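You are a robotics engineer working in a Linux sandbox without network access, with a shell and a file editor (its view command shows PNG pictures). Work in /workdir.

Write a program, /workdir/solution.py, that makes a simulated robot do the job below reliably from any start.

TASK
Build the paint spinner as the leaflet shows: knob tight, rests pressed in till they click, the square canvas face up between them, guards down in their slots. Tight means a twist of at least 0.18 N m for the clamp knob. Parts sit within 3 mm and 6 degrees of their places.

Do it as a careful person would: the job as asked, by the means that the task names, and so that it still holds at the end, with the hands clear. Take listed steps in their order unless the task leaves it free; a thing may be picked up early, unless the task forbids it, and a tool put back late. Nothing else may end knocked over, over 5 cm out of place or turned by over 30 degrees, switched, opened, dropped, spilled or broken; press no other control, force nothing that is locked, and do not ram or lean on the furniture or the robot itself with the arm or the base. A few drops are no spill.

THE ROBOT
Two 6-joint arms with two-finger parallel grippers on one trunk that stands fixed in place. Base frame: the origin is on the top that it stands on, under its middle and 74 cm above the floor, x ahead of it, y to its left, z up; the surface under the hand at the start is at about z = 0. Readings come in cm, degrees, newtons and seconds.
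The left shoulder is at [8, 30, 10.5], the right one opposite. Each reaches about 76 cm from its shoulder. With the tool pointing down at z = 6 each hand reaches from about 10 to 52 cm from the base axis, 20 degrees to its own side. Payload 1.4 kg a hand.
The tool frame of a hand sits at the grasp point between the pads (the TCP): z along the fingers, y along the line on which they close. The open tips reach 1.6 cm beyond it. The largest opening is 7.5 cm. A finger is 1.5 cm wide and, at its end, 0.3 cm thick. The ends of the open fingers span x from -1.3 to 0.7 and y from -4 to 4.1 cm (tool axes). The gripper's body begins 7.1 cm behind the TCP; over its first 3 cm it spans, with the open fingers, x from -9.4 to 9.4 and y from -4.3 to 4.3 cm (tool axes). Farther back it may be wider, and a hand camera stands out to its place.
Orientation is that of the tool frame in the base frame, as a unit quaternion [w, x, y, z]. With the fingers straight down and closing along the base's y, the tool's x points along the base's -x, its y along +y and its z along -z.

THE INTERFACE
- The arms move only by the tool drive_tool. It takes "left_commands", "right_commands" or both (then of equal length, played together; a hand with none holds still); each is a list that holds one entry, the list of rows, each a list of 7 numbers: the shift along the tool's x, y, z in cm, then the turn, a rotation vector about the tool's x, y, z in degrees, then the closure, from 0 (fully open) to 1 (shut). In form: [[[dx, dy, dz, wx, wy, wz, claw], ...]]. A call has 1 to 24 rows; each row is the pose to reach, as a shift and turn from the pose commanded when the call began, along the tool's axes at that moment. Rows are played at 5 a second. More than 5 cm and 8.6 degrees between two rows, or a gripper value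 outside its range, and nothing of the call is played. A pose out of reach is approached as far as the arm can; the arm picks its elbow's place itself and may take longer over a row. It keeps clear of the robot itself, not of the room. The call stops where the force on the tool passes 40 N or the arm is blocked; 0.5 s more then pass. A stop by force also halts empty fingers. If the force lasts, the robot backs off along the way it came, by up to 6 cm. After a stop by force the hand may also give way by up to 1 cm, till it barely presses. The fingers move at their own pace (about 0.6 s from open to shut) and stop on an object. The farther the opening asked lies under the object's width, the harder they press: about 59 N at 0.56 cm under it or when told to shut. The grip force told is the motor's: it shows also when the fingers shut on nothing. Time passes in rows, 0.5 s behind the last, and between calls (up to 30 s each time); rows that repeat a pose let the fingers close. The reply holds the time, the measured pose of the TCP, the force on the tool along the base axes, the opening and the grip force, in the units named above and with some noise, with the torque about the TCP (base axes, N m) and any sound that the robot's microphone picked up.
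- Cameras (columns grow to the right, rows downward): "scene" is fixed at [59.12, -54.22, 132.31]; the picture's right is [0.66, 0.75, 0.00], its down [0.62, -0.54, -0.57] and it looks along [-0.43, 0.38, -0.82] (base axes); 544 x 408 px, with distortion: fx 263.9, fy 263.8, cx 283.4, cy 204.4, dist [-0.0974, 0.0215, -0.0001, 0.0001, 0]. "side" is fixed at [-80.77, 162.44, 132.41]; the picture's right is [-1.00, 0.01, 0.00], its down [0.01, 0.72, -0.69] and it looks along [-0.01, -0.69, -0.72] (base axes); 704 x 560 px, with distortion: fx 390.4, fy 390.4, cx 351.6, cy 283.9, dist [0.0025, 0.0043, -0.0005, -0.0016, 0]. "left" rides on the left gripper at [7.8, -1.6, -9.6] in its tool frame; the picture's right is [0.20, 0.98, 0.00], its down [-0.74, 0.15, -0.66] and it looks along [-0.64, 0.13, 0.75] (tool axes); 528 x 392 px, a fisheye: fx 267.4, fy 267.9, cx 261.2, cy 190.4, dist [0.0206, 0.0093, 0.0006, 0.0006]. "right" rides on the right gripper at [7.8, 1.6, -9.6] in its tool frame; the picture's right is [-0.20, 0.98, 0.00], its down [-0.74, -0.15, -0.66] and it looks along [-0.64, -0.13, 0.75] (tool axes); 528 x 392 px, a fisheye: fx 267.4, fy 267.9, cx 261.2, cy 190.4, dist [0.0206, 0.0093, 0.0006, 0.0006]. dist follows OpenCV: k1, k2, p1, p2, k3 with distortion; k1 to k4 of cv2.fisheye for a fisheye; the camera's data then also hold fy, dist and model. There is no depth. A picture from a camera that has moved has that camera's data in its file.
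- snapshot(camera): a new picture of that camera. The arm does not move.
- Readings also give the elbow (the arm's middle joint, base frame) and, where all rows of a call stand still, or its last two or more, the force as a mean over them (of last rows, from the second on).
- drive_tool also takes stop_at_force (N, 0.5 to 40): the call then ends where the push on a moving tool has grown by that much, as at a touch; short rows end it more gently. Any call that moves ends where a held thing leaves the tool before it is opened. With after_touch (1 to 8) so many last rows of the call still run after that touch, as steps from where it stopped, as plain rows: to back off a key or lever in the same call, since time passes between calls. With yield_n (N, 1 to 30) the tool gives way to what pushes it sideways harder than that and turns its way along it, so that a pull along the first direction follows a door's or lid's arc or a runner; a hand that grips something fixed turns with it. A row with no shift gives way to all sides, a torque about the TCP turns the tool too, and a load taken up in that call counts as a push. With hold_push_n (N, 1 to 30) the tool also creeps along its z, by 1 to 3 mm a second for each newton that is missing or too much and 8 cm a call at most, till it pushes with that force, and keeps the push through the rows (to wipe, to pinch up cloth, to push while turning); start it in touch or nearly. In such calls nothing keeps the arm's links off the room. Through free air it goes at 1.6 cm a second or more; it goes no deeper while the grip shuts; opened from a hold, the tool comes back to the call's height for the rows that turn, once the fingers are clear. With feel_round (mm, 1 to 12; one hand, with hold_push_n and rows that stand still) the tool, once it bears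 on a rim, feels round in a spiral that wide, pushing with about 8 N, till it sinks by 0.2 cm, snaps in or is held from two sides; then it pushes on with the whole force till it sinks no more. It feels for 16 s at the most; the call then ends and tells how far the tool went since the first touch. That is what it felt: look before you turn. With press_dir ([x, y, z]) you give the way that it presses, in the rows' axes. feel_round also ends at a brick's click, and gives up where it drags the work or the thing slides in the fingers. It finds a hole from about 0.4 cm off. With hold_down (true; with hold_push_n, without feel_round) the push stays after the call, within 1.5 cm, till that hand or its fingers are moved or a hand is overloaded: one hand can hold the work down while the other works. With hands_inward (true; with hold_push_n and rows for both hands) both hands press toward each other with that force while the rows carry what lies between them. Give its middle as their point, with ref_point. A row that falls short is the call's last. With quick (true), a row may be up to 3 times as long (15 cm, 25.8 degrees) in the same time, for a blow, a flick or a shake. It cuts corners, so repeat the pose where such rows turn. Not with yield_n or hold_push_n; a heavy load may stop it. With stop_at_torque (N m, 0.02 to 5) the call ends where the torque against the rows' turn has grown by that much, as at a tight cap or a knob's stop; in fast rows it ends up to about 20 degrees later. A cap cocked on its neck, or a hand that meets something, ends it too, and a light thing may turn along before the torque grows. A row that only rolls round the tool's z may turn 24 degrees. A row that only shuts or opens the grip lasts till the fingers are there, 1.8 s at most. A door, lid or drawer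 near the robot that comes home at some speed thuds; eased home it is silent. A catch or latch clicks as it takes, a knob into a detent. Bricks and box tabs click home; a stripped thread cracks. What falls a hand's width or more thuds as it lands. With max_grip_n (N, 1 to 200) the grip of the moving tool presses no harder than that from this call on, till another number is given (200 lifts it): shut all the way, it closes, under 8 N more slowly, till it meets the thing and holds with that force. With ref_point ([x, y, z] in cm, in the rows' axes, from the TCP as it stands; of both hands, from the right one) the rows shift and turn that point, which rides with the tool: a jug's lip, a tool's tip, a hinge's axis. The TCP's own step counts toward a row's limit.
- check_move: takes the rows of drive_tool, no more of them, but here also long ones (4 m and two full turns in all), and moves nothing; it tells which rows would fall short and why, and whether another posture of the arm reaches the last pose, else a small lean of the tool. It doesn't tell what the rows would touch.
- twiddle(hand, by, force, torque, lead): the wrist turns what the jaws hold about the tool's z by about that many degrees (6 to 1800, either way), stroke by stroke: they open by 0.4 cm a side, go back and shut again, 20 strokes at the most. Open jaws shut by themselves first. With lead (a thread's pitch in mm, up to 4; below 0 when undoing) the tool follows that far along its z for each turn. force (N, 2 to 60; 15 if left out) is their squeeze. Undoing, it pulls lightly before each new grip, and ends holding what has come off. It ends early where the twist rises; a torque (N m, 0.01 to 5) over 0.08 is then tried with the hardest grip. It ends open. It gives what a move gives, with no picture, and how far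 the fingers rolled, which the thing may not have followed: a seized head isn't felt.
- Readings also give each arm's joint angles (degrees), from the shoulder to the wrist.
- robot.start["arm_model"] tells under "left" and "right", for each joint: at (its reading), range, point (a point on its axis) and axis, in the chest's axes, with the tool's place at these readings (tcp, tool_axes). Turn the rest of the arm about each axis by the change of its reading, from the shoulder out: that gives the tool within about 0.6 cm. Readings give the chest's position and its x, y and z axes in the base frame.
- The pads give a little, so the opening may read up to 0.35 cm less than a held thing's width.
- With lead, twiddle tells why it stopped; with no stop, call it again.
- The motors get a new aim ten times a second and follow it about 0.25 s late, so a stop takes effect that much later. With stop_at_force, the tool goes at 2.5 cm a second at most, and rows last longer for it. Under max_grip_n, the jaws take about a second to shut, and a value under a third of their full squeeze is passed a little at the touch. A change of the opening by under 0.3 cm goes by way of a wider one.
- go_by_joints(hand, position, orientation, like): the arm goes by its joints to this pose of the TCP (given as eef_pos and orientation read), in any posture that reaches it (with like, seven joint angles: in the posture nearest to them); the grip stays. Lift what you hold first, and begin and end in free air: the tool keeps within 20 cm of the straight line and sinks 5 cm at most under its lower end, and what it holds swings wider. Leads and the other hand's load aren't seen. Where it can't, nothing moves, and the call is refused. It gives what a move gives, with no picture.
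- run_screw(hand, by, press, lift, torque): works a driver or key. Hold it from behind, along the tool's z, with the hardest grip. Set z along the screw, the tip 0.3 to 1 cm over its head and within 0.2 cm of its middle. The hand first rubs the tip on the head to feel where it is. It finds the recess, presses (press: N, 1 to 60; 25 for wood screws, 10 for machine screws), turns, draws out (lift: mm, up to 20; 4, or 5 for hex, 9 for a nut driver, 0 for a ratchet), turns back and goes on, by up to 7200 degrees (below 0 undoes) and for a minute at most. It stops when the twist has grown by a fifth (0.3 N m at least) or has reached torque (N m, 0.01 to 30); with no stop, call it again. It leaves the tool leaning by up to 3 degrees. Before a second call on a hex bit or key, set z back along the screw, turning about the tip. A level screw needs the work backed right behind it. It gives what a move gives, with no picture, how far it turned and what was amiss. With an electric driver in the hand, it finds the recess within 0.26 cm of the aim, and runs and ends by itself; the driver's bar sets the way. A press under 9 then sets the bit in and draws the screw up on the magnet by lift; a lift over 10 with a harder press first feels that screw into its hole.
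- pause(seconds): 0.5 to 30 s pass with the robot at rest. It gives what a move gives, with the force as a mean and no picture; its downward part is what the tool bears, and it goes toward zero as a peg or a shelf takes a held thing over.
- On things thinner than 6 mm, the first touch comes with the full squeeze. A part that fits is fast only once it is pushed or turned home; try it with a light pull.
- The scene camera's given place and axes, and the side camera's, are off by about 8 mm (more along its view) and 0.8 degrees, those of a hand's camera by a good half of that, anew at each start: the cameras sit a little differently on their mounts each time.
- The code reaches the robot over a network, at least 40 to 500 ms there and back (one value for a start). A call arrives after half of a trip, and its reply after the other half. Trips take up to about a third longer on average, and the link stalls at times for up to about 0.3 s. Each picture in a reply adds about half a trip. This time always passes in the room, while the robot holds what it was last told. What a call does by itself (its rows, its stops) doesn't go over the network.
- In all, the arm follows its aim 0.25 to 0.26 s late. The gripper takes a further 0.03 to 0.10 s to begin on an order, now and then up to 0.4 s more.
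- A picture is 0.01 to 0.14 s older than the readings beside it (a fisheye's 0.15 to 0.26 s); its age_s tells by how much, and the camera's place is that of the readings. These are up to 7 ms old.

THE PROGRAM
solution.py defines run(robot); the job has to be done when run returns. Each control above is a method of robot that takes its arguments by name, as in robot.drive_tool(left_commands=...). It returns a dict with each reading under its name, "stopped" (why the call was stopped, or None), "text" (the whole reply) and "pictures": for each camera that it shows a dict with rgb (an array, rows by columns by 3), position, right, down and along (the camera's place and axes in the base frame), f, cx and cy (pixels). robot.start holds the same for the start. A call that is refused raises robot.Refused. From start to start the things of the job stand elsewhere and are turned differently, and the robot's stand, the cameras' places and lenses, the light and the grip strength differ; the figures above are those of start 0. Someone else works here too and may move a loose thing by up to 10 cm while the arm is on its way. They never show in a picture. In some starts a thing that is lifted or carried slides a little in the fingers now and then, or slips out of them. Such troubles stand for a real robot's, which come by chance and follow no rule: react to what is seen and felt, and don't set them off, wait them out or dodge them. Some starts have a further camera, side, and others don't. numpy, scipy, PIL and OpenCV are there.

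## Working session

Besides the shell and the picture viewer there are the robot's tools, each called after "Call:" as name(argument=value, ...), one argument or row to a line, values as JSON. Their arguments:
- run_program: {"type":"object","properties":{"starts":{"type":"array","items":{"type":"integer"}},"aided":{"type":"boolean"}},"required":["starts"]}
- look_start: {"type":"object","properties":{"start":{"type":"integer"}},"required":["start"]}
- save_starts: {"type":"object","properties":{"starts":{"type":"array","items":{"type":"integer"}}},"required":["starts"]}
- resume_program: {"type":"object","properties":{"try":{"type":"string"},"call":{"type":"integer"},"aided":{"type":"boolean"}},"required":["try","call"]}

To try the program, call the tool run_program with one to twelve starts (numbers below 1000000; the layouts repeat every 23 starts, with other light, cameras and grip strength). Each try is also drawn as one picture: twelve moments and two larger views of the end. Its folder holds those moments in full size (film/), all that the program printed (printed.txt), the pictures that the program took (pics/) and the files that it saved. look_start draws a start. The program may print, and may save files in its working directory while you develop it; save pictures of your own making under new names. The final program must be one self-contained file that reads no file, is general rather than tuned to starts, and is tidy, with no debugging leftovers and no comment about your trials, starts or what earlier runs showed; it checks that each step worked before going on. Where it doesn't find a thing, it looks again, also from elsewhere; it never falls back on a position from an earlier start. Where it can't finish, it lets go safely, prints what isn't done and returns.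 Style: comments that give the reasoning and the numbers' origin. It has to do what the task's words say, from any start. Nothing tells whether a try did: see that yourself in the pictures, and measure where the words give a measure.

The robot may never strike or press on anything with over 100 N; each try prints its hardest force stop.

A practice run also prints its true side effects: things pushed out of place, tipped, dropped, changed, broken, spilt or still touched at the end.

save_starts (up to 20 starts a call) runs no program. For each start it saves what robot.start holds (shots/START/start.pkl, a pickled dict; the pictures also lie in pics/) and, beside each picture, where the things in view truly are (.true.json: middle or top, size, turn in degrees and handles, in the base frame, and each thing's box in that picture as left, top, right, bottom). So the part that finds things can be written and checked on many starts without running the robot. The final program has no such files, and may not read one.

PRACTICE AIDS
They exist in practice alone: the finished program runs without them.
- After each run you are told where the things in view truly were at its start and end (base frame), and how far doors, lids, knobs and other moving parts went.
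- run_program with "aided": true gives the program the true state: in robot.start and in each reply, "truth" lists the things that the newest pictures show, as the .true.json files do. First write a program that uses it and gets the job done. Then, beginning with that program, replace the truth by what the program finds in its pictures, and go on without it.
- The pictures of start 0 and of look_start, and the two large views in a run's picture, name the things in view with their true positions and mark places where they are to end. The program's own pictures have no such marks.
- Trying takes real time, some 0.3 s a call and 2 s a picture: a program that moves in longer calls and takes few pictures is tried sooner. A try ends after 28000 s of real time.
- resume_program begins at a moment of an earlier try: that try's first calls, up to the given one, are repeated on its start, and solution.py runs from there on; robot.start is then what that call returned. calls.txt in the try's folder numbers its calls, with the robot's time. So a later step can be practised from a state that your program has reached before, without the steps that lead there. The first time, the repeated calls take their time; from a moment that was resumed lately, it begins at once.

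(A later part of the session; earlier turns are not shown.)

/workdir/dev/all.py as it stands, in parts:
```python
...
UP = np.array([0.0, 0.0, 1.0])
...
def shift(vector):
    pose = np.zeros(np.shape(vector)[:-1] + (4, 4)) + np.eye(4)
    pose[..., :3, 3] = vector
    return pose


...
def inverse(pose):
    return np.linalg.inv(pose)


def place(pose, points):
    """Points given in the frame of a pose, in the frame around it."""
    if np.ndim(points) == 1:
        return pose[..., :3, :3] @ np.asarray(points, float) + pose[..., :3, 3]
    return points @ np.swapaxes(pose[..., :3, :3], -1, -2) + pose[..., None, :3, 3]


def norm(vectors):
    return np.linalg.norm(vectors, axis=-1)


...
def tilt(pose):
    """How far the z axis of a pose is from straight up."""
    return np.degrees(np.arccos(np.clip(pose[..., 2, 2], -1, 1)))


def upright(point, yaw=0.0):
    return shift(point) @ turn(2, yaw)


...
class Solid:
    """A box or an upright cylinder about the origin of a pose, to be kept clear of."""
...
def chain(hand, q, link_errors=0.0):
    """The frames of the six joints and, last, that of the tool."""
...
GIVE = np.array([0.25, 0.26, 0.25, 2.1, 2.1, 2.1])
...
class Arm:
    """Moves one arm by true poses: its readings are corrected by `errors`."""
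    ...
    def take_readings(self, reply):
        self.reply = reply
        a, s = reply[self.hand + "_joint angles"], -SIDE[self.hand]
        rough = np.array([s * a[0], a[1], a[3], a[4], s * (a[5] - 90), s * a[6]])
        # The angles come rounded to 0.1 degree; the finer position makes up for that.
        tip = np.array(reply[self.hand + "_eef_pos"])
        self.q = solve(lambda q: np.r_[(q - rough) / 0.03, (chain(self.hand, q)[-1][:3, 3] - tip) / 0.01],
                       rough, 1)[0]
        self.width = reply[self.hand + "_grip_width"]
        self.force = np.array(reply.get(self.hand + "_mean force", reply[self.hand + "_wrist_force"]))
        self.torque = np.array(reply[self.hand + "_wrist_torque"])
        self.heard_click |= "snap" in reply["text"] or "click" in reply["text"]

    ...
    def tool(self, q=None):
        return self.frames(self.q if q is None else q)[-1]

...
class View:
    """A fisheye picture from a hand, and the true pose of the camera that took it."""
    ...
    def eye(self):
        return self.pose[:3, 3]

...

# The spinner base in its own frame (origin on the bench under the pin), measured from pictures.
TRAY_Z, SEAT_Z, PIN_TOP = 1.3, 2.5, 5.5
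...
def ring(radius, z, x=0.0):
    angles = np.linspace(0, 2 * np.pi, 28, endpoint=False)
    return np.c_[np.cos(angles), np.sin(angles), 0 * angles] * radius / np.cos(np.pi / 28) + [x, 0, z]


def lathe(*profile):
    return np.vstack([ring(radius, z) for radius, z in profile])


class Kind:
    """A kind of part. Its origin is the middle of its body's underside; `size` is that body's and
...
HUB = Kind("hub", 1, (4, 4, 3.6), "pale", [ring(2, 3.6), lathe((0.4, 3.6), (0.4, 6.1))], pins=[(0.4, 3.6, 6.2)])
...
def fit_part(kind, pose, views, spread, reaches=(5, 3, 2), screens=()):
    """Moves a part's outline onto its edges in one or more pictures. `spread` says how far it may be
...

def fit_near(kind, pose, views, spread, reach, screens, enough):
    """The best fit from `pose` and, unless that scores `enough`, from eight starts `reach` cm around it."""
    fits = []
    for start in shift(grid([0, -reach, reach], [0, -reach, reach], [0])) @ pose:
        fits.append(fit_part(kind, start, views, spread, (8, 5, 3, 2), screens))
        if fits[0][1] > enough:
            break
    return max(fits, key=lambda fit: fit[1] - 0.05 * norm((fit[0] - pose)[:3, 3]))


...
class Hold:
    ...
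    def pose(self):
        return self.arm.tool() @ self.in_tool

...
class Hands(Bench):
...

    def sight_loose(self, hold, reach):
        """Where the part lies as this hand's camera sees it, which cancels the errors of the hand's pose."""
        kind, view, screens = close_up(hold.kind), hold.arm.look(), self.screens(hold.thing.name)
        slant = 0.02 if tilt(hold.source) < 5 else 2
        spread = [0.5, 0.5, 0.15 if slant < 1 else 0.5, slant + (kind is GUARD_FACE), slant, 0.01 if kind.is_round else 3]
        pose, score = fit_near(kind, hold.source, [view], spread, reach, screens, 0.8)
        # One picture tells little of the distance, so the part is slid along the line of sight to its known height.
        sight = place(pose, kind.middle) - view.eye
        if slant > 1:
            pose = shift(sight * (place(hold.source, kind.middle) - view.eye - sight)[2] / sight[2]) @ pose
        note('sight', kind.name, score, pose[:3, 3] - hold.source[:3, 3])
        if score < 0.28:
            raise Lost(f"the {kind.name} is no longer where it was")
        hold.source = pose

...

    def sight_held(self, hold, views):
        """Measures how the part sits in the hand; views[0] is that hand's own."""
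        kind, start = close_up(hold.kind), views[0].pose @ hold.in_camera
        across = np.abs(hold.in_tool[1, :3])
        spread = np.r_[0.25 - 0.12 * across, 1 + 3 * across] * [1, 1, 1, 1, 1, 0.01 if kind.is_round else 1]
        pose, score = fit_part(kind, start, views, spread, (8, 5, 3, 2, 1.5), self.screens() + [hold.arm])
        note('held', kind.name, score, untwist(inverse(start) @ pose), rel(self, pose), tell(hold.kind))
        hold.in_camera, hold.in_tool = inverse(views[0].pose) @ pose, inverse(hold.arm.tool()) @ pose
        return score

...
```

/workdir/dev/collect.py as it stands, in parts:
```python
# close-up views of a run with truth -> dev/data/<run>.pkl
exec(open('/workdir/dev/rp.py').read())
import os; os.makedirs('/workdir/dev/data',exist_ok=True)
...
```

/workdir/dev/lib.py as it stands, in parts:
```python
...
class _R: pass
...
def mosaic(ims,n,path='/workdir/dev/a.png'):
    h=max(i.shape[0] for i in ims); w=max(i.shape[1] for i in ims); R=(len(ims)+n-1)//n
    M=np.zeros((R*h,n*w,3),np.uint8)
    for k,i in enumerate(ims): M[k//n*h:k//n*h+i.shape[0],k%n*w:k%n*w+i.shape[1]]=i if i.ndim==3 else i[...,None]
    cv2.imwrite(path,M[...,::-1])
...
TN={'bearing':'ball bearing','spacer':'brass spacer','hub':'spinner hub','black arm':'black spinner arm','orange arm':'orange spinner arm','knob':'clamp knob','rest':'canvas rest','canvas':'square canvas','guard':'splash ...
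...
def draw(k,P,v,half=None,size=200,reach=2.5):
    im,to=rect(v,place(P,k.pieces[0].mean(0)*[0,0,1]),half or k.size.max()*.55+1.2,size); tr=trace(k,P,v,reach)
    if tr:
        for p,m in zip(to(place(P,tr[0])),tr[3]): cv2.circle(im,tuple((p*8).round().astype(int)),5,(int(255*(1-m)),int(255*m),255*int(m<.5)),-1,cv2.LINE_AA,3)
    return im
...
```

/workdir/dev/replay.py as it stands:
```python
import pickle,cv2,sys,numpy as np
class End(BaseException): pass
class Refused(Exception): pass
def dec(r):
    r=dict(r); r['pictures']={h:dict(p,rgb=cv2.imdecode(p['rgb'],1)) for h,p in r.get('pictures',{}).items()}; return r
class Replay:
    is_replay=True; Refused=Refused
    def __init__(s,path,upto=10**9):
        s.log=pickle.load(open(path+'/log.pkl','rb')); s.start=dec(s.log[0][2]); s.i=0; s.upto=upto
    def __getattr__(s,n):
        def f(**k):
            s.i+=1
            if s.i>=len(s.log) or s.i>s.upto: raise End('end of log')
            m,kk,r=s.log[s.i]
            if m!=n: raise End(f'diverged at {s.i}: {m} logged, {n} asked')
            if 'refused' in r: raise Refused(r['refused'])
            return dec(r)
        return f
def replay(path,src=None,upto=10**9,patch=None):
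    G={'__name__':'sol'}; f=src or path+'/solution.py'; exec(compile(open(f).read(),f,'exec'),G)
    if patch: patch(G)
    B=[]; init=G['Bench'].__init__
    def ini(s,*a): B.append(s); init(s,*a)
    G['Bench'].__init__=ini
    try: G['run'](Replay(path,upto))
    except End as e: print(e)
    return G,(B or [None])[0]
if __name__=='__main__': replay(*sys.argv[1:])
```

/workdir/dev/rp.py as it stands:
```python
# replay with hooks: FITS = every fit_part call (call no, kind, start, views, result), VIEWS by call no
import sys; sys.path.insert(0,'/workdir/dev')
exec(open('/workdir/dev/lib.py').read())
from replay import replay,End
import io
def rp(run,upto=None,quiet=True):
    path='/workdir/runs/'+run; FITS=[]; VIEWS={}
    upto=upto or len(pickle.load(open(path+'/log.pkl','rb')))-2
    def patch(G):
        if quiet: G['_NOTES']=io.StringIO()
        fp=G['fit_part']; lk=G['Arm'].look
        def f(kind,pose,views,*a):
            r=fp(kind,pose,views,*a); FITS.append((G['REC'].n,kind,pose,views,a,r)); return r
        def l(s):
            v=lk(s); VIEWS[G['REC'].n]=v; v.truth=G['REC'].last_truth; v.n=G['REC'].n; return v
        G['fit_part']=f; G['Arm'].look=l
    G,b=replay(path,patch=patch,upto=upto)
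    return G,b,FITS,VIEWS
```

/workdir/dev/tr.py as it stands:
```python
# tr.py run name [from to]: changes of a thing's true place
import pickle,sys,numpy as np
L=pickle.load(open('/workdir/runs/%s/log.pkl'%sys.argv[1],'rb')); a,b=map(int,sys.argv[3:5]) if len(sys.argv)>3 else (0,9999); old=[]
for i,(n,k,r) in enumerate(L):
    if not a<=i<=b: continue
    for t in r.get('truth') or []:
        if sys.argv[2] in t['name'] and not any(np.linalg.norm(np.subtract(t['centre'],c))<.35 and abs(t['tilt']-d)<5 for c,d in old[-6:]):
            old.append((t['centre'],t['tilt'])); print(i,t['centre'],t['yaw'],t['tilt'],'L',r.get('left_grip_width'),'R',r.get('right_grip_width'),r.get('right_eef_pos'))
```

```bash
cd /workdir && cat > dev/grab.py <<'E'
# grab.py run...: saves every sight/held/refit fit of a run (views + start pose + truth) to dev/fits/run.pkl for offline tuning
import sys; exec(open('/workdir/dev/rp.py').read())
import os,inspect; os.makedirs('/workdir/dev/fits',exist_ok=True)
import replay as R
for run in sys.argv[1:]:
    OUT=[]; B=[]
    def patch(G):
        G['_NOTES']=io.StringIO(); H=G['Hands']
        def pack(v): return dict(png=cv2.imencode('.png',v.rgb)[1],hand=v.arm.hand,q=v.q,width=v.width,pose=v.pose.copy(),doubt=v.doubt,errors=v.arm.errors,cast=v.arm.colour_cast,focal=v.focal,centre=v.centre,lens=v.lens)
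        def wrapf(name):
            f0=G[name]
            def f(kind,pose,views,*a):
                r=f0(kind,pose,views,*a); fr=sys._getframe(1); who=fr.f_code.co_name
                if who in ('sight_loose','sight_held','refit'):
                    b=fr.f_locals['self']; sc=a[2]
                    OUT.append(dict(run=run,n=G['REC'].n,who=who,kind=[k for k,v in G.items() if v is kind][0],pose=pose,views=[pack(v) for v in views],args=a[:2],result=r,base=b.base,
                        truth=G['REC'].last_truth,tbase=G['REC'].truth.get('spinner base',[None])[-1],tool=fr.f_locals['hold'].arm.tool() if 'hold' in fr.f_locals else None,
                        screens=[(s.pose,s.half,s.is_round) if hasattr(s,'half') else (s.hand,s.q,s.width,s.errors) for s in sc]))
                return r
            G[name]=f
        wrapf('fit_part'); wrapf('fit_near')
    path='/workdir/runs/'+run
    try: R.replay(path,patch=patch,upto=len(pickle.load(open(path+'/log.pkl','rb')))-2)
    except Exception as e: print('exc',repr(e)[:80])
    pickle.dump(OUT,open('/workdir/dev/fits/%s.pkl'%run,'wb')); print(run,len(OUT),OUT and OUT[-1]['n'])
E
cat >> dev/lib.py <<'E'
def fits(pat,who=None,kind=None):
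    r=_R(); r.start=pickle.load(open('/workdir/shots/3/start.pkl','rb'))
    def arm(hand,q,width,errors):
        a=Arm(r,hand,{}); a.q,a.width,a.errors=q,width,errors; return a
    for f in sorted(glob.glob('/workdir/dev/fits/%s.pkl'%pat)):
        for c in pickle.load(open(f,'rb')):
            if who and c['who'] not in who or kind and c['kind'] not in kind: continue
            V=[]
            for d in c['views']:
                a=arm(d['hand'],d['q'],d['width'],d['errors']); a.colour_cast=d['cast']
                v=View(dict(rgb=cv2.imdecode(d['png'],1),f=d['focal'][0],fy=d['focal'][1],cx=d['centre'][0],cy=d['centre'][1],dist=d['lens'][3::-1]),a,d['q']); v.pose,v.doubt=d['pose'],d['doubt']; V.append(v)
            c['views']=V; c['screens']=[Solid(*s) if len(s)==3 else arm(*s) for s in c['screens']]; c['kind']=k=globals()[c['kind']]; c['true']=None
            if c['tbase']:
                W=c['base']@inverse(upright([*c['tbase']['centre'][:2],0],c['tbase']['yaw']+90)); c['centre']=k.middle+UP*{'hub':1.3,'rest':.15}.get(k.name,0)
                T=[(place(W,np.array(t['centre'])),t['tilt']) for t in c['truth'] if t['name']==TN[k.name]]
                if T: c['true'],c['tilt']=min(T,key=lambda t:norm(t[0]-place(c['pose'],c['centre'])))
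            yield c
E
(OMP_NUM_THREADS=1 python3 dev/grab.py 022_start25 022_start26 022_start27 022_start28 022_start23 2>&1 | grep -v Warn > /tmp/g1.txt &) ; OMP_NUM_THREADS=1 timeout 570 python3 dev/grab.py 022_start30 022_start29 022_start33 022_start44 2>&1 | grep -v Warn; cat /tmp/g1.txt
```

```text
end of log
022_start30 92 525
end of log
022_start29 135 764
end of log
022_start33 27 249
end of log
022_start44 20 188
```

```bash
cd /workdir && cat /tmp/g1.txt; ls dev/fits; cat > /tmp/a.py <<'E'
exec(open('/workdir/dev/lib.py').read())
ims=[];seen=set()
for c in fits('022*',['sight_held'],['HUB']):
    P,s=c['result']; print(c['run'][-2:],c['n'],round(s,2),(place(P,c['centre'])-c['true']).round(1),round(tilt(P)),c['tilt'],[v.doubt for v in c['views']],end=' | ')
    if c['run'] not in seen and len(ims)<14:
        seen.add(c['run']); ims+=[draw(HUB,P,v,5,220) for v in c['views']]
mosaic(ims[::2]+ims[1::2],len(ims)//2)
E
python3 /tmp/a.py
```

```text
022_start25.pkl
022_start26.pkl
022_start27.pkl
022_start29.pkl
022_start30.pkl
022_start33.pkl
022_start44.pkl
25 215 0.39 [-0.1 -0.1  0.1] 1 2 [0.04, 0.15] | 25 222 0.37 [-0.3 -0.   0.2] 2 1 [0.04, 0.15] | 25 229 0.39 [-0.1 -0.   0.1] 8 7 [0.04, 0.15] | 25 235 0.4 [-0.2 -0.   0.2] 7 7 [0.04, 0.15] | 25 240 0.39 [-0.3  0.   0.1] 2 1 [0.04, 0.15] | 25 244 0.38 [-0.   0.1  0.1] 1 0 [0.04, 0.15] | 25 248 0.4 [ 0.2 -0.   0.1] 1 4 [0.04, 0.15] | 25 254 0.39 [0.  0.1 0. ] 3 3 [0.04, 0.15] | 25 260 0.37 [-0.1 -0.   0. ] 1 1 [0.04, 0.15] | 27 233 0.4 [ 0.3  0.2 -0.4] 2 0 [0.04, 0.04] | 27 236 0.58 [-0.1 -0.1  0. ] 2 2 [0.04, 0.04] | 27 242 0.6 [-0.2 -0.1  0.2] 1 1 [0.04, 0.04] | 29 205 0.52 [-0.1 -0.1  0.1] 2 1 [0.04, 0.04] | 29 210 0.53 [-0.2 -0.1  0.1] 0 1 [0.04, 0.04] | 29 218 0.56 [-0.2 -0.   0. ] 1 1 [0.04, 0.04] | 30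 230 0.32 [ 0.4  0.  -0.4] 3 1 [0.04, 0.04] | 30 237 0.32 [ 0.4  0.  -0.3] 1 4 [0.04, 0.04] | 30 242 0.37 [ 0.3 -0.  -0.3] 1 4 [0.04, 0.04] | 33 228 0.38 [-0.2 -0.   0.1] 3 0 [0.04, 0.04] | 33 235 0.4 [ 0.   0.  -0.1] 3 4 [0.04, 0.04] | 33 243 0.48 [ 0.1  0.2 -0.1] 2 0 [0.04, 0.04] | 
```

View /workdir/dev/a.png

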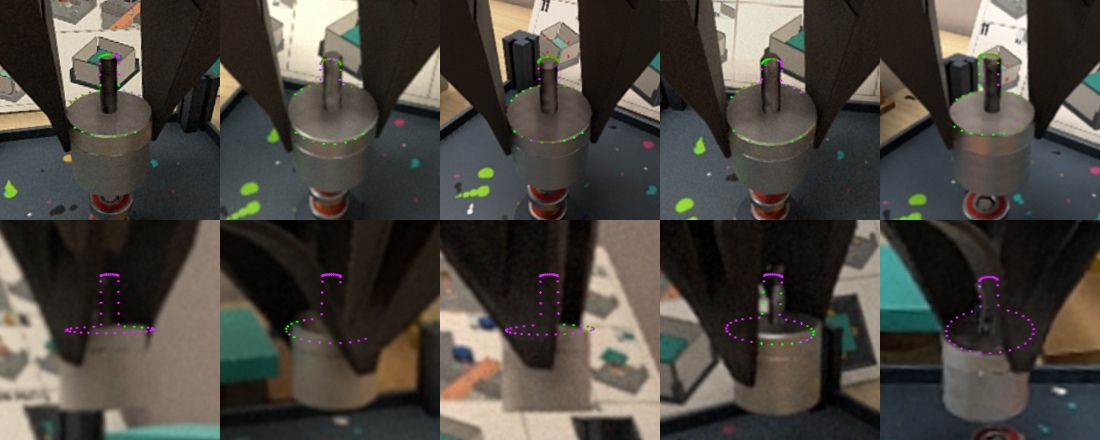

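```bash
cd /workdir && cat > /tmp/a.py <<'E'
exec(open('/workdir/dev/lib.py').read())
C=list(fits('022*',['sight_held','sight_loose','refit'],['HUB']))
stud=lathe((0.4, 3.6), (0.4, 6.1))
for name,K in dict(old=HUB,anyb=Kind("hub",1,HUB.size,"any",[lathe((2,0),(2,3.6))]),
      anys=Kind("hub",1,HUB.size,"any",[lathe((2,0),(2,3.6)),stud]),
      anyh=Kind("hub",1,HUB.size,"any",[lathe((2,0),(2,3.6))],[(ring(1.98,3.6),1)]),
      pale=Kind("hub",1,HUB.size,"pale",[lathe((2,0),(2,3.6))])).items():
  for who in ('sight_held','sight_loose','refit'):
    E=[];S=[]
    for c in C:
        if c['who']!=who: continue
        P,s=fit_part(K,c['pose'],c['views'],*c['args'],c['screens']) if who=='sight_held' else fit_near(K,c['pose'],c['views'],*c['args'],c['screens'],.8)
        E.append(place(P,c['centre'])-c['true']); S.append(s)
    E=np.array(E); print(name,who,'mean',E.mean(0),'sd',E.std(0),'max',np.abs(E).max(0),'score',np.percentile(S,[0,50,100]))
E
python3 /tmp/a.py; cat /tmp/g1.txt
```

```text
old sight_held mean [-0.01  0.   -0.02] sd [0.21 0.08 0.19] max [0.45 0.19 0.43] score [0.32 0.39 0.6 ]
old sight_loose mean [ 0.23 -0.03  0.07] sd [0.47 0.22 0.2 ] max [1.05 0.42 0.41] score [0.24 0.44 0.74]
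old refit mean [-0.05 -0.02 -0.05] sd [0.03 0.03 0.06] max [0.11 0.07 0.12] score [0.58 0.75 0.85]
anyb sight_held mean [ 0.03 -0.02 -0.02] sd [0.08 0.05 0.06] max [0.21 0.11 0.22] score [0.49 0.62 0.67]
anyb sight_loose mean [ 0.23 -0.01  0.1 ] sd [0.33 0.23 0.08] max [0.87 0.41 0.21] score [0.48 0.59 0.66]
anyb refit mean [ 0.   -0.03 -0.03] sd [0.04 0.02 0.01] max [0.07 0.06 0.05] score [0.58 0.64 0.66]
anys sight_held mean [ 0.01 -0.   -0.01] sd [0.08 0.05 0.07] max [0.2  0.09 0.15] score [0.48 0.59 0.65]
anys sight_loose mean [ 0.19 -0.01  0.14] sd [0.33 0.25 0.13] max [0.83 0.6  0.3 ] score [0.43 0.56 0.63]
anys refit mean [ 0.02 -0.03 -0.05] sd [0.04 0.02 0.01] max [0.11 0.06 0.07] score [0.58 0.62 0.66]
anyh sight_held mean [ 0.05 -0.01 -0.02] sd [0.08 0.05 0.07] max [0.18 0.1  0.23] score [0.47 0.58 0.68]
anyh sight_loose mean [ 0.21 -0.01  0.13] sd [0.35 0.22 0.11] max [0.89 0.37 0.25] score [0.34 0.49 0.62]
anyh refit mean [-0.03 -0.05 -0.01] sd [0.03 0.04 0.03] max [0.07 0.1  0.05] score [0.44 0.48 0.56]
pale sight_held mean [ 0.04 -0.02 -0.02] sd [0.07 0.05 0.05] max [0.15 0.12 0.11] score [0.38 0.52 0.62]
pale sight_loose mean [ 0.29 -0.02  0.05] sd [0.35 0.26 0.08] max [0.92 0.43 0.16] score [0.17 0.3  0.69]
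pale refit mean [-0.   -0.04 -0.05] sd [0.03 0.03 0.01] max [0.05 0.08 0.06] score [0.4  0.53 0.56]
```

```bash
cd /workdir && cat > /tmp/a.py <<'E'
exec(open('/workdir/dev/lib.py').read())
import collections
D=collections.defaultdict(list); A=collections.defaultdict(list)
HB=Kind("hub",1,HUB.size,"any",[lathe((2,0),(2,3.6)),lathe((0.4, 3.6), (0.4, 6.1))])
rng=np.random.default_rng(0)
for c in fits('022*'):
    if c['true'] is None: continue
    P,s=c['result']; D[c['kind'].name,c['who']].append([*(place(P,c['centre'])-c['true']),s])
    if c['who']=='sight_loose':
        K=HB if c['kind'] is HUB else c['kind']
        for _ in range(3 if K is HB else 1):
            a=rng.uniform(0,6.3); A[K.name].append(fit_near(K,shift(np.array([np.cos(a),np.sin(a),0])*rng.uniform(2.5,5))@c['pose'],c['views'],*c['args'],c['screens'],.8)[1])
for k,E in sorted(D.items()):
    E=np.array(E); print(k,len(E),'med',np.median(E[:,:3],0),'sd',E[:,:3].std(0),'score',np.percentile(E[:,3],[0,10,50]))
for k,s in A.items(): print(k,'absent',np.percentile(s,[50,90,100]))
E
python3 /tmp/a.py | sed -E 's/ +/ /g'
```

```text
('bearing', 'refit') 16 med [-0.03 -0.01 0. ] sd [0.21 0.18 0.81] score [0.04 0.14 0.5 ]
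('bearing', 'sight_held') 42 med [ 0. 0. -0.03] sd [0.07 0.08 0.08] score [0.58 0.65 0.82]
('bearing', 'sight_loose') 40 med [ 0.04 -0.04 0.07] sd [0.25 0.18 0.26] score [0. 0.57 0.81]
('black arm', 'refit') 75 med [ 0.02 0.01 -0.05] sd [0.19 0.24 0.04] score [0.17 0.34 0.66]
('black arm', 'sight_held') 9 med [-0.02 0.01 -0.05] sd [0.08 0.04 0.09] score [0.49 0.5 0.63]
('black arm', 'sight_loose') 12 med [-0.01 0.17 0.27] sd [0.2 0.18 0.33] score [0.55 0.6 0.65]
('hub', 'refit') 5 med [-0.03 -0.02 -0.08] sd [0.04 0.02 0.06] score [0.58 0.64 0.75]
('hub', 'sight_held') 21 med [-0.08 -0.01 0.07] sd [0.21 0.08 0.19] score [0.32 0.37 0.39]
('hub', 'sight_loose') 15 med [0.23 0.03 0.05] sd [0.47 0.22 0.2 ] score [0.24 0.36 0.44]
('knob', 'refit') 4 med [-0.06 -0.01 0.26] sd [0.05 0.13 0.11] score [0.39 0.48 0.7 ]
('knob', 'sight_held') 12 med [0.02 0.1 0.03] sd [0.08 0.1 0.04] score [0.6 0.69 0.75]
('knob', 'sight_loose') 8 med [ 0.12 -0.09 0.15] sd [0.17 0.15 0.13] score [0.66 0.71 0.82]
('orange arm', 'refit') 69 med [ 0.01 0.05 -0.04] sd [0.15 0.15 0.05] score [0.27 0.57 0.83]
('orange arm', 'sight_held') 9 med [ 0.01 -0.02 -0.02] sd [0.06 0.06 0.08] score [0.79 0.81 0.86]
('orange arm', 'sight_loose') 6 med [-0.06 -0.18 0.33] sd [0.09 0.26 0.16] score [0.9 0.9 0.93]
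('rest', 'refit') 11 med [ 0.05 0.06 -0.05] sd [0.73 0.81 0.1 ] score [0.1 0.11 0.87]
('rest', 'sight_held') 22 med [0.05 0.09 0.05] sd [0.12 0.15 0.08] score [0.61 0.62 0.85]
('rest', 'sight_loose') 23 med [ 0.02 -0.01 0.14] sd [0.15 0.23 0.12] score [0.7 0.78 0.85]
('spacer', 'refit') 7 med [ 0.06 -0. -0.1 ] sd [0.08 0.08 0.12] score [0.34 0.38 0.42]
('spacer', 'sight_held') 21 med [ 0. 0.01 -0.05] sd [0.1 0.07 0.12] score [0.47 0.58 0.73]
('spacer', 'sight_loose') 16 med [ 0.04 -0.13 0.03] sd [0.48 0.28 0.2 ] score [0.74 0.83 0.92]
bearing absent [0.02 0.13 0.23]
spacer absent [0.08 0.24 0.33]
hub absent [0.24 0.34 0.43]
black arm absent [0.16 0.23 0.29]
orange arm absent [0.14 0.4 0.41]
knob absent [0.1 0.2 0.22]
rest absent [0.08 0.22 0.56]
```

```bash
cd /workdir && cat > /tmp/a.py <<'E'
exec(open('/workdir/dev/rp.py').read())
import replay as R, io
rows=[]
def patch(G):
    G['_NOTES']=io.StringIO(); sd=G['Arm'].send; clean={}
    def s(a,c,*p,**k):
        r=sd(a,c,*p,**k); n=G['REC'].n
        if a.is_adrift: clean[a]=False
        f=chain(a.hand,a.q); tcp=f[6][:3,3]
        T=chain(a.hand,a.q+.01*np.eye(6))[-1]; J=np.array([np.r_[(t[:3,3]-tcp)/100/np.radians(.01),Rotation.from_matrix(t[:3,:3]@f[6][:3,:3].T).as_rotvec()/np.radians(.01)] for t in T])
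        tau=J@np.r_[a.reply[a.hand+'_wrist_force'],a.torque]
        rows.append((n,a.hand,clean.get(a,True),a.command-a.q,tau))
        return r
    G['Arm'].send=s
R.replay('/workdir/runs/022_start25',upto=247,patch=patch)
D=np.array([r[3] for r in rows if r[2]]); T=np.array([r[4] for r in rows if r[2]]); print(len(D))
for j in range(6):
    k=np.polyfit(T[:,j],D[:,j],1); print(j,k,D[:,j].std(),(D[:,j]-np.polyval(k,T[:,j])).std())
for r in rows:
    if r[0] in (226,227,230,231,232,233,236,241,242,245,246): print(r[0],r[3].round(1),(-GIVE*r[4]).round(1))
E
python3 /tmp/a.py 2>&1| sed -E 's/ +/ /g'
```

```text
/workdir/runs/022_start25/solution.py:620: RuntimeWarning: invalid value encountered in cast
 p = np.round(self.pixels(points, pose)).astype(int)
end of log
119
0 [-0.08 0.01] 0.12777400502542802 0.12570131303560342
1 [-0.17 0.09] 0.2833193109677343 0.26850084996952805
2 [-0.1 -0.02] 0.4086117187097045 0.40221070710062373
3 [-0.12 -0.11] 0.5949842392291164 0.5922503578937448
4 [-0.2 0.01] 0.4578217693852265 0.4571445834479816
5 [-2.06 0.02] 0.47033543679354234 0.441279523325471
226 [-0. -0. 0. -1. 0.2 0.4] [ 0. -0.1 -0.1 -0.4 0. 0.1]
227 [ 0.2 0.7 0.3 -0.2 0.3 0.2] [-0. 0.7 0.6 -0.6 0.2 -0. ]
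230 [0. 0. 0. 0. 0. 0.] [ 0.1 0.1 -0.1 -1.2 -0.3 0.1]
231 [0. 0. 0. 0. 0. 0.] [ 0. 0.3 0.2 -0.5 -0.2 0.1]
232 [ 0.4 -1.2 1.4 -1.4 0.8 1. ] [-0. 0.3 0.1 -1.1 0.1 -0.1]
233 [-0.2 0.1 -1. 1.9 -0.5 -0.4] [-0.1 -0.2 -0.2 -0.3 0.5 -0.2]
236 [-0.3 -0.2 0.2 -0.8 -1. -0.1] [-0. 0. 0.2 1.3 0.2 0. ]
241 [-0.1 -0.2 0.2 -0.9 -0.1 -0.8] [-0. -0.1 0.1 0.6 0.3 -0.1]
242 [-0.2 0.4 0.5 0.5 -0.2 -0.7] [ 0. 0.6 0.6 0.7 0. -0.1]
245 [-1.5 2.4 -2. 3.3 -2.2 -1.4] [ 0. 0.6 0.7 1.5 -0.1 0. ]
246 [ 0.1 -0.6 -0.2 -2.9 0.7 -0.3] [ 0. -0.1 -0.1 0.1 -0.1 -0.1]
```

```bash
cd /workdir; cat /tmp/fs2.py | head -40; python3 /tmp/fs2.py 2>&1 | cut -c1-220
```

```text
import sys; sys.path.insert(0,'dev')
from lib import *
from lib import _R
from replay import dec
def gaps(b,a):
    c,r=a.balls(a.q,a.width,NO_LOAD); rr=r-(r>1.4); o={}
    for nm,x in (('own',a),('oth',a.other)):
        f=x.frames(x.q); B=[Solid(shift(x.foot), [1.65, 9.1, 4.3]), Solid(f[0] @ shift([-1.5, 0, -2.5]), [3.9, 2.2, 6.5]),Solid(f[1] @ shift(13 * UP), [2.4, 1.5, 15])]
        g=np.array([s.distance(c)-rr for s in B]); g[:,:11]+=99*(x is a); o[nm]=(g.min(),*np.unravel_index(g.argmin(),g.shape))
    for nm in ("camera mast","camera mast's foot"):
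        g=b.solids[nm].distance(c)-r; o[nm[-4:]]=(g.min(),0,g.argmin())
    c2,r2=a.other.balls(a.other.q,a.other.width,NO_LOAD); g=cdist(c,c2)-r[:,None]-r2; i,j=np.unravel_index(g.argmin(),g.shape); o['arm']=(a.other.gap_to(c,r),j if j<14 else j-len(r),i)
    return {k:(round(float(v[0]),1),int(v[1]),int(v[2] if v[2]<14 else v[2]-len(r))) for k,v in o.items()}
OK=[]
for d in sorted(glob.glob('runs/%s_*'%sys.argv[1])):
    L=pickle.load(open(d+'/log.pkl','rb')); R=_R(); R.start=dec(L[0][2]); b=Bench(R)
    for i,(n,k,r) in enumerate(L):
        if n!='drive_tool' or 'text' not in r: continue
        for a in b.arms: a.take_readings(r)
        a=[a for a in b.arms if a.hand+'_commands' in k][0]; g=gaps(b,a)
        if 'would meet' in r['text'] or 'blocked' in (r['stopped'] or ''): print(d[-2:],i,'OTHER' if 'other arm' in r['text'] else 'BODY',{k:v for k,v in g.items() if v[0]<5})
        else: OK.append(g)
for k in OK[0]: print(k,sorted({g[k] for g in OK})[:14])
Traceback (most recent call last):
  File "/tmp/fs2.py", line 15, in <module>
    for d in sorted(glob.glob('runs/%s_*'%sys.argv[1])):
                                          ~~~~~~~~^^^
IndexError: list index out of range
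```

```bash
cd /workdir && cp /tmp/fs2.py dev/refusals.py; python3 dev/refusals.py 022 2>&1 | cut -c1-260
```

```text
23 96 OTHER {'oth': (2.7, 1, -27), 'arm': (0.6, 0, -27)}
24 140 BODY {'oth': (1.4, 0, -5), 'arm': (-0.0, 1, 13)}
24 155 OTHER {'oth': (0.6, 2, 13), 'mast': (4.9, 0, 4), 'arm': (-1.7, 1, 13)}
24 169 BODY {'oth': (1.4, 0, -5), 'arm': (0.4, 1, 13)}
24 184 OTHER {'oth': (0.8, 2, 13), 'mast': (4.9, 0, 4), 'arm': (-1.5, 1, 13)}
24 198 BODY {'oth': (1.3, 0, -5), 'arm': (-0.2, 1, 13)}
27 261 BODY {'oth': (2.7, 0, -42), 'mast': (2.6, 0, -5), 'foot': (0.6, 0, -5), 'arm': (0.2, 1, 13)}
27 273 BODY {'oth': (2.6, 0, -42), 'mast': (2.6, 0, -5), 'foot': (0.7, 0, -5), 'arm': (0.3, 1, 13)}
27 286 BODY {'oth': (2.6, 0, -42), 'mast': (2.6, 0, -5), 'foot': (0.7, 0, -5), 'arm': (0.1, 1, 13)}
27 296 BODY {'mast': (3.5, 0, -5), 'foot': (2.0, 0, -5)}
28 256 OTHER {'oth': (3.5, 1, -26), 'arm': (0.5, -5, 13)}
28 270 BODY {'own': (2.3, 2, -5)}
28 282 OTHER {'oth': (2.4, 1, -26), 'arm': (1.1, 0, -26)}
28 303 BODY {'own': (2.0, 2, -5)}
29 121 OTHER {'arm': (2.7, 4, -15)}
29 229 OTHER {'oth': (3.2, 2, 13), 'arm': (-0.9, 4, 13)}
29 232 OTHER {'oth': (1.8, 2, 13), 'arm': (-1.0, 3, 13)}
own [(2.0, 2, -5), (2.1, 2, -5), (2.2, 2, -5), (2.3, 2, -5), (2.4, 1, -5), (2.8, 2, -5), (2.9, 2, -5), (3.0, 1, -5), (3.0, 2, -5), (3.1, 1, -5), (3.2, 0, -72), (3.2, 1, -5), (3.3, 1, -5), (3.4, 0, -72)]
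oth [(0.6, 2, 13), (0.8, 2, 13), (1.3, 0, -5), (1.4, 0, -5), (1.5, 2, 13), (1.6, 1, -5), (2.4, 1, -26), (2.5, 0, -42), (2.6, 0, -42), (2.7, 1, -27), (3.1, 1, -26), (3.2, 0, -5), (3.2, 1, -5), (3.5, 0, -51)]
mast [(1.9, 0, -5), (2.0, 0, -5), (2.1, 0, -5), (2.3, 0, -5), (2.6, 0, -5), (2.8, 0, -5), (3.0, 0, -15), (3.1, 0, -15), (3.2, 0, -5), (3.3, 0, -8), (3.4, 0, -5), (3.5, 0, -5), (3.5, 0, -1), (3.5, 0, 13)]
foot [(0.5, 0, -16), (0.5, 0, -15), (0.6, 0, -5), (0.7, 0, -5), (0.8, 0, -5), (1.4, 0, -5), (1.5, 0, -5), (1.6, 0, -5), (1.8, 0, -26), (1.8, 0, -15), (1.9, 0, -5), (2.0, 0, -5), (2.1, 0, -5), (2.3, 0, -6)]
arm [(-3.4, -14, -5), (-3.3, -14, -5), (-3.2, -14, -5), (-3.1, -14, -5), (-3.0, -14, -5), (-2.9, -14, -5), (-2.8, -17, -5), (-2.8, -14, -5), (-2.7, -17, -5), (-2.6, -17, -5), (-2.6, -14, -5), (-2.3, 13, 13), (-2.2, 13, 13), (-1.7, 1, 13)]
```

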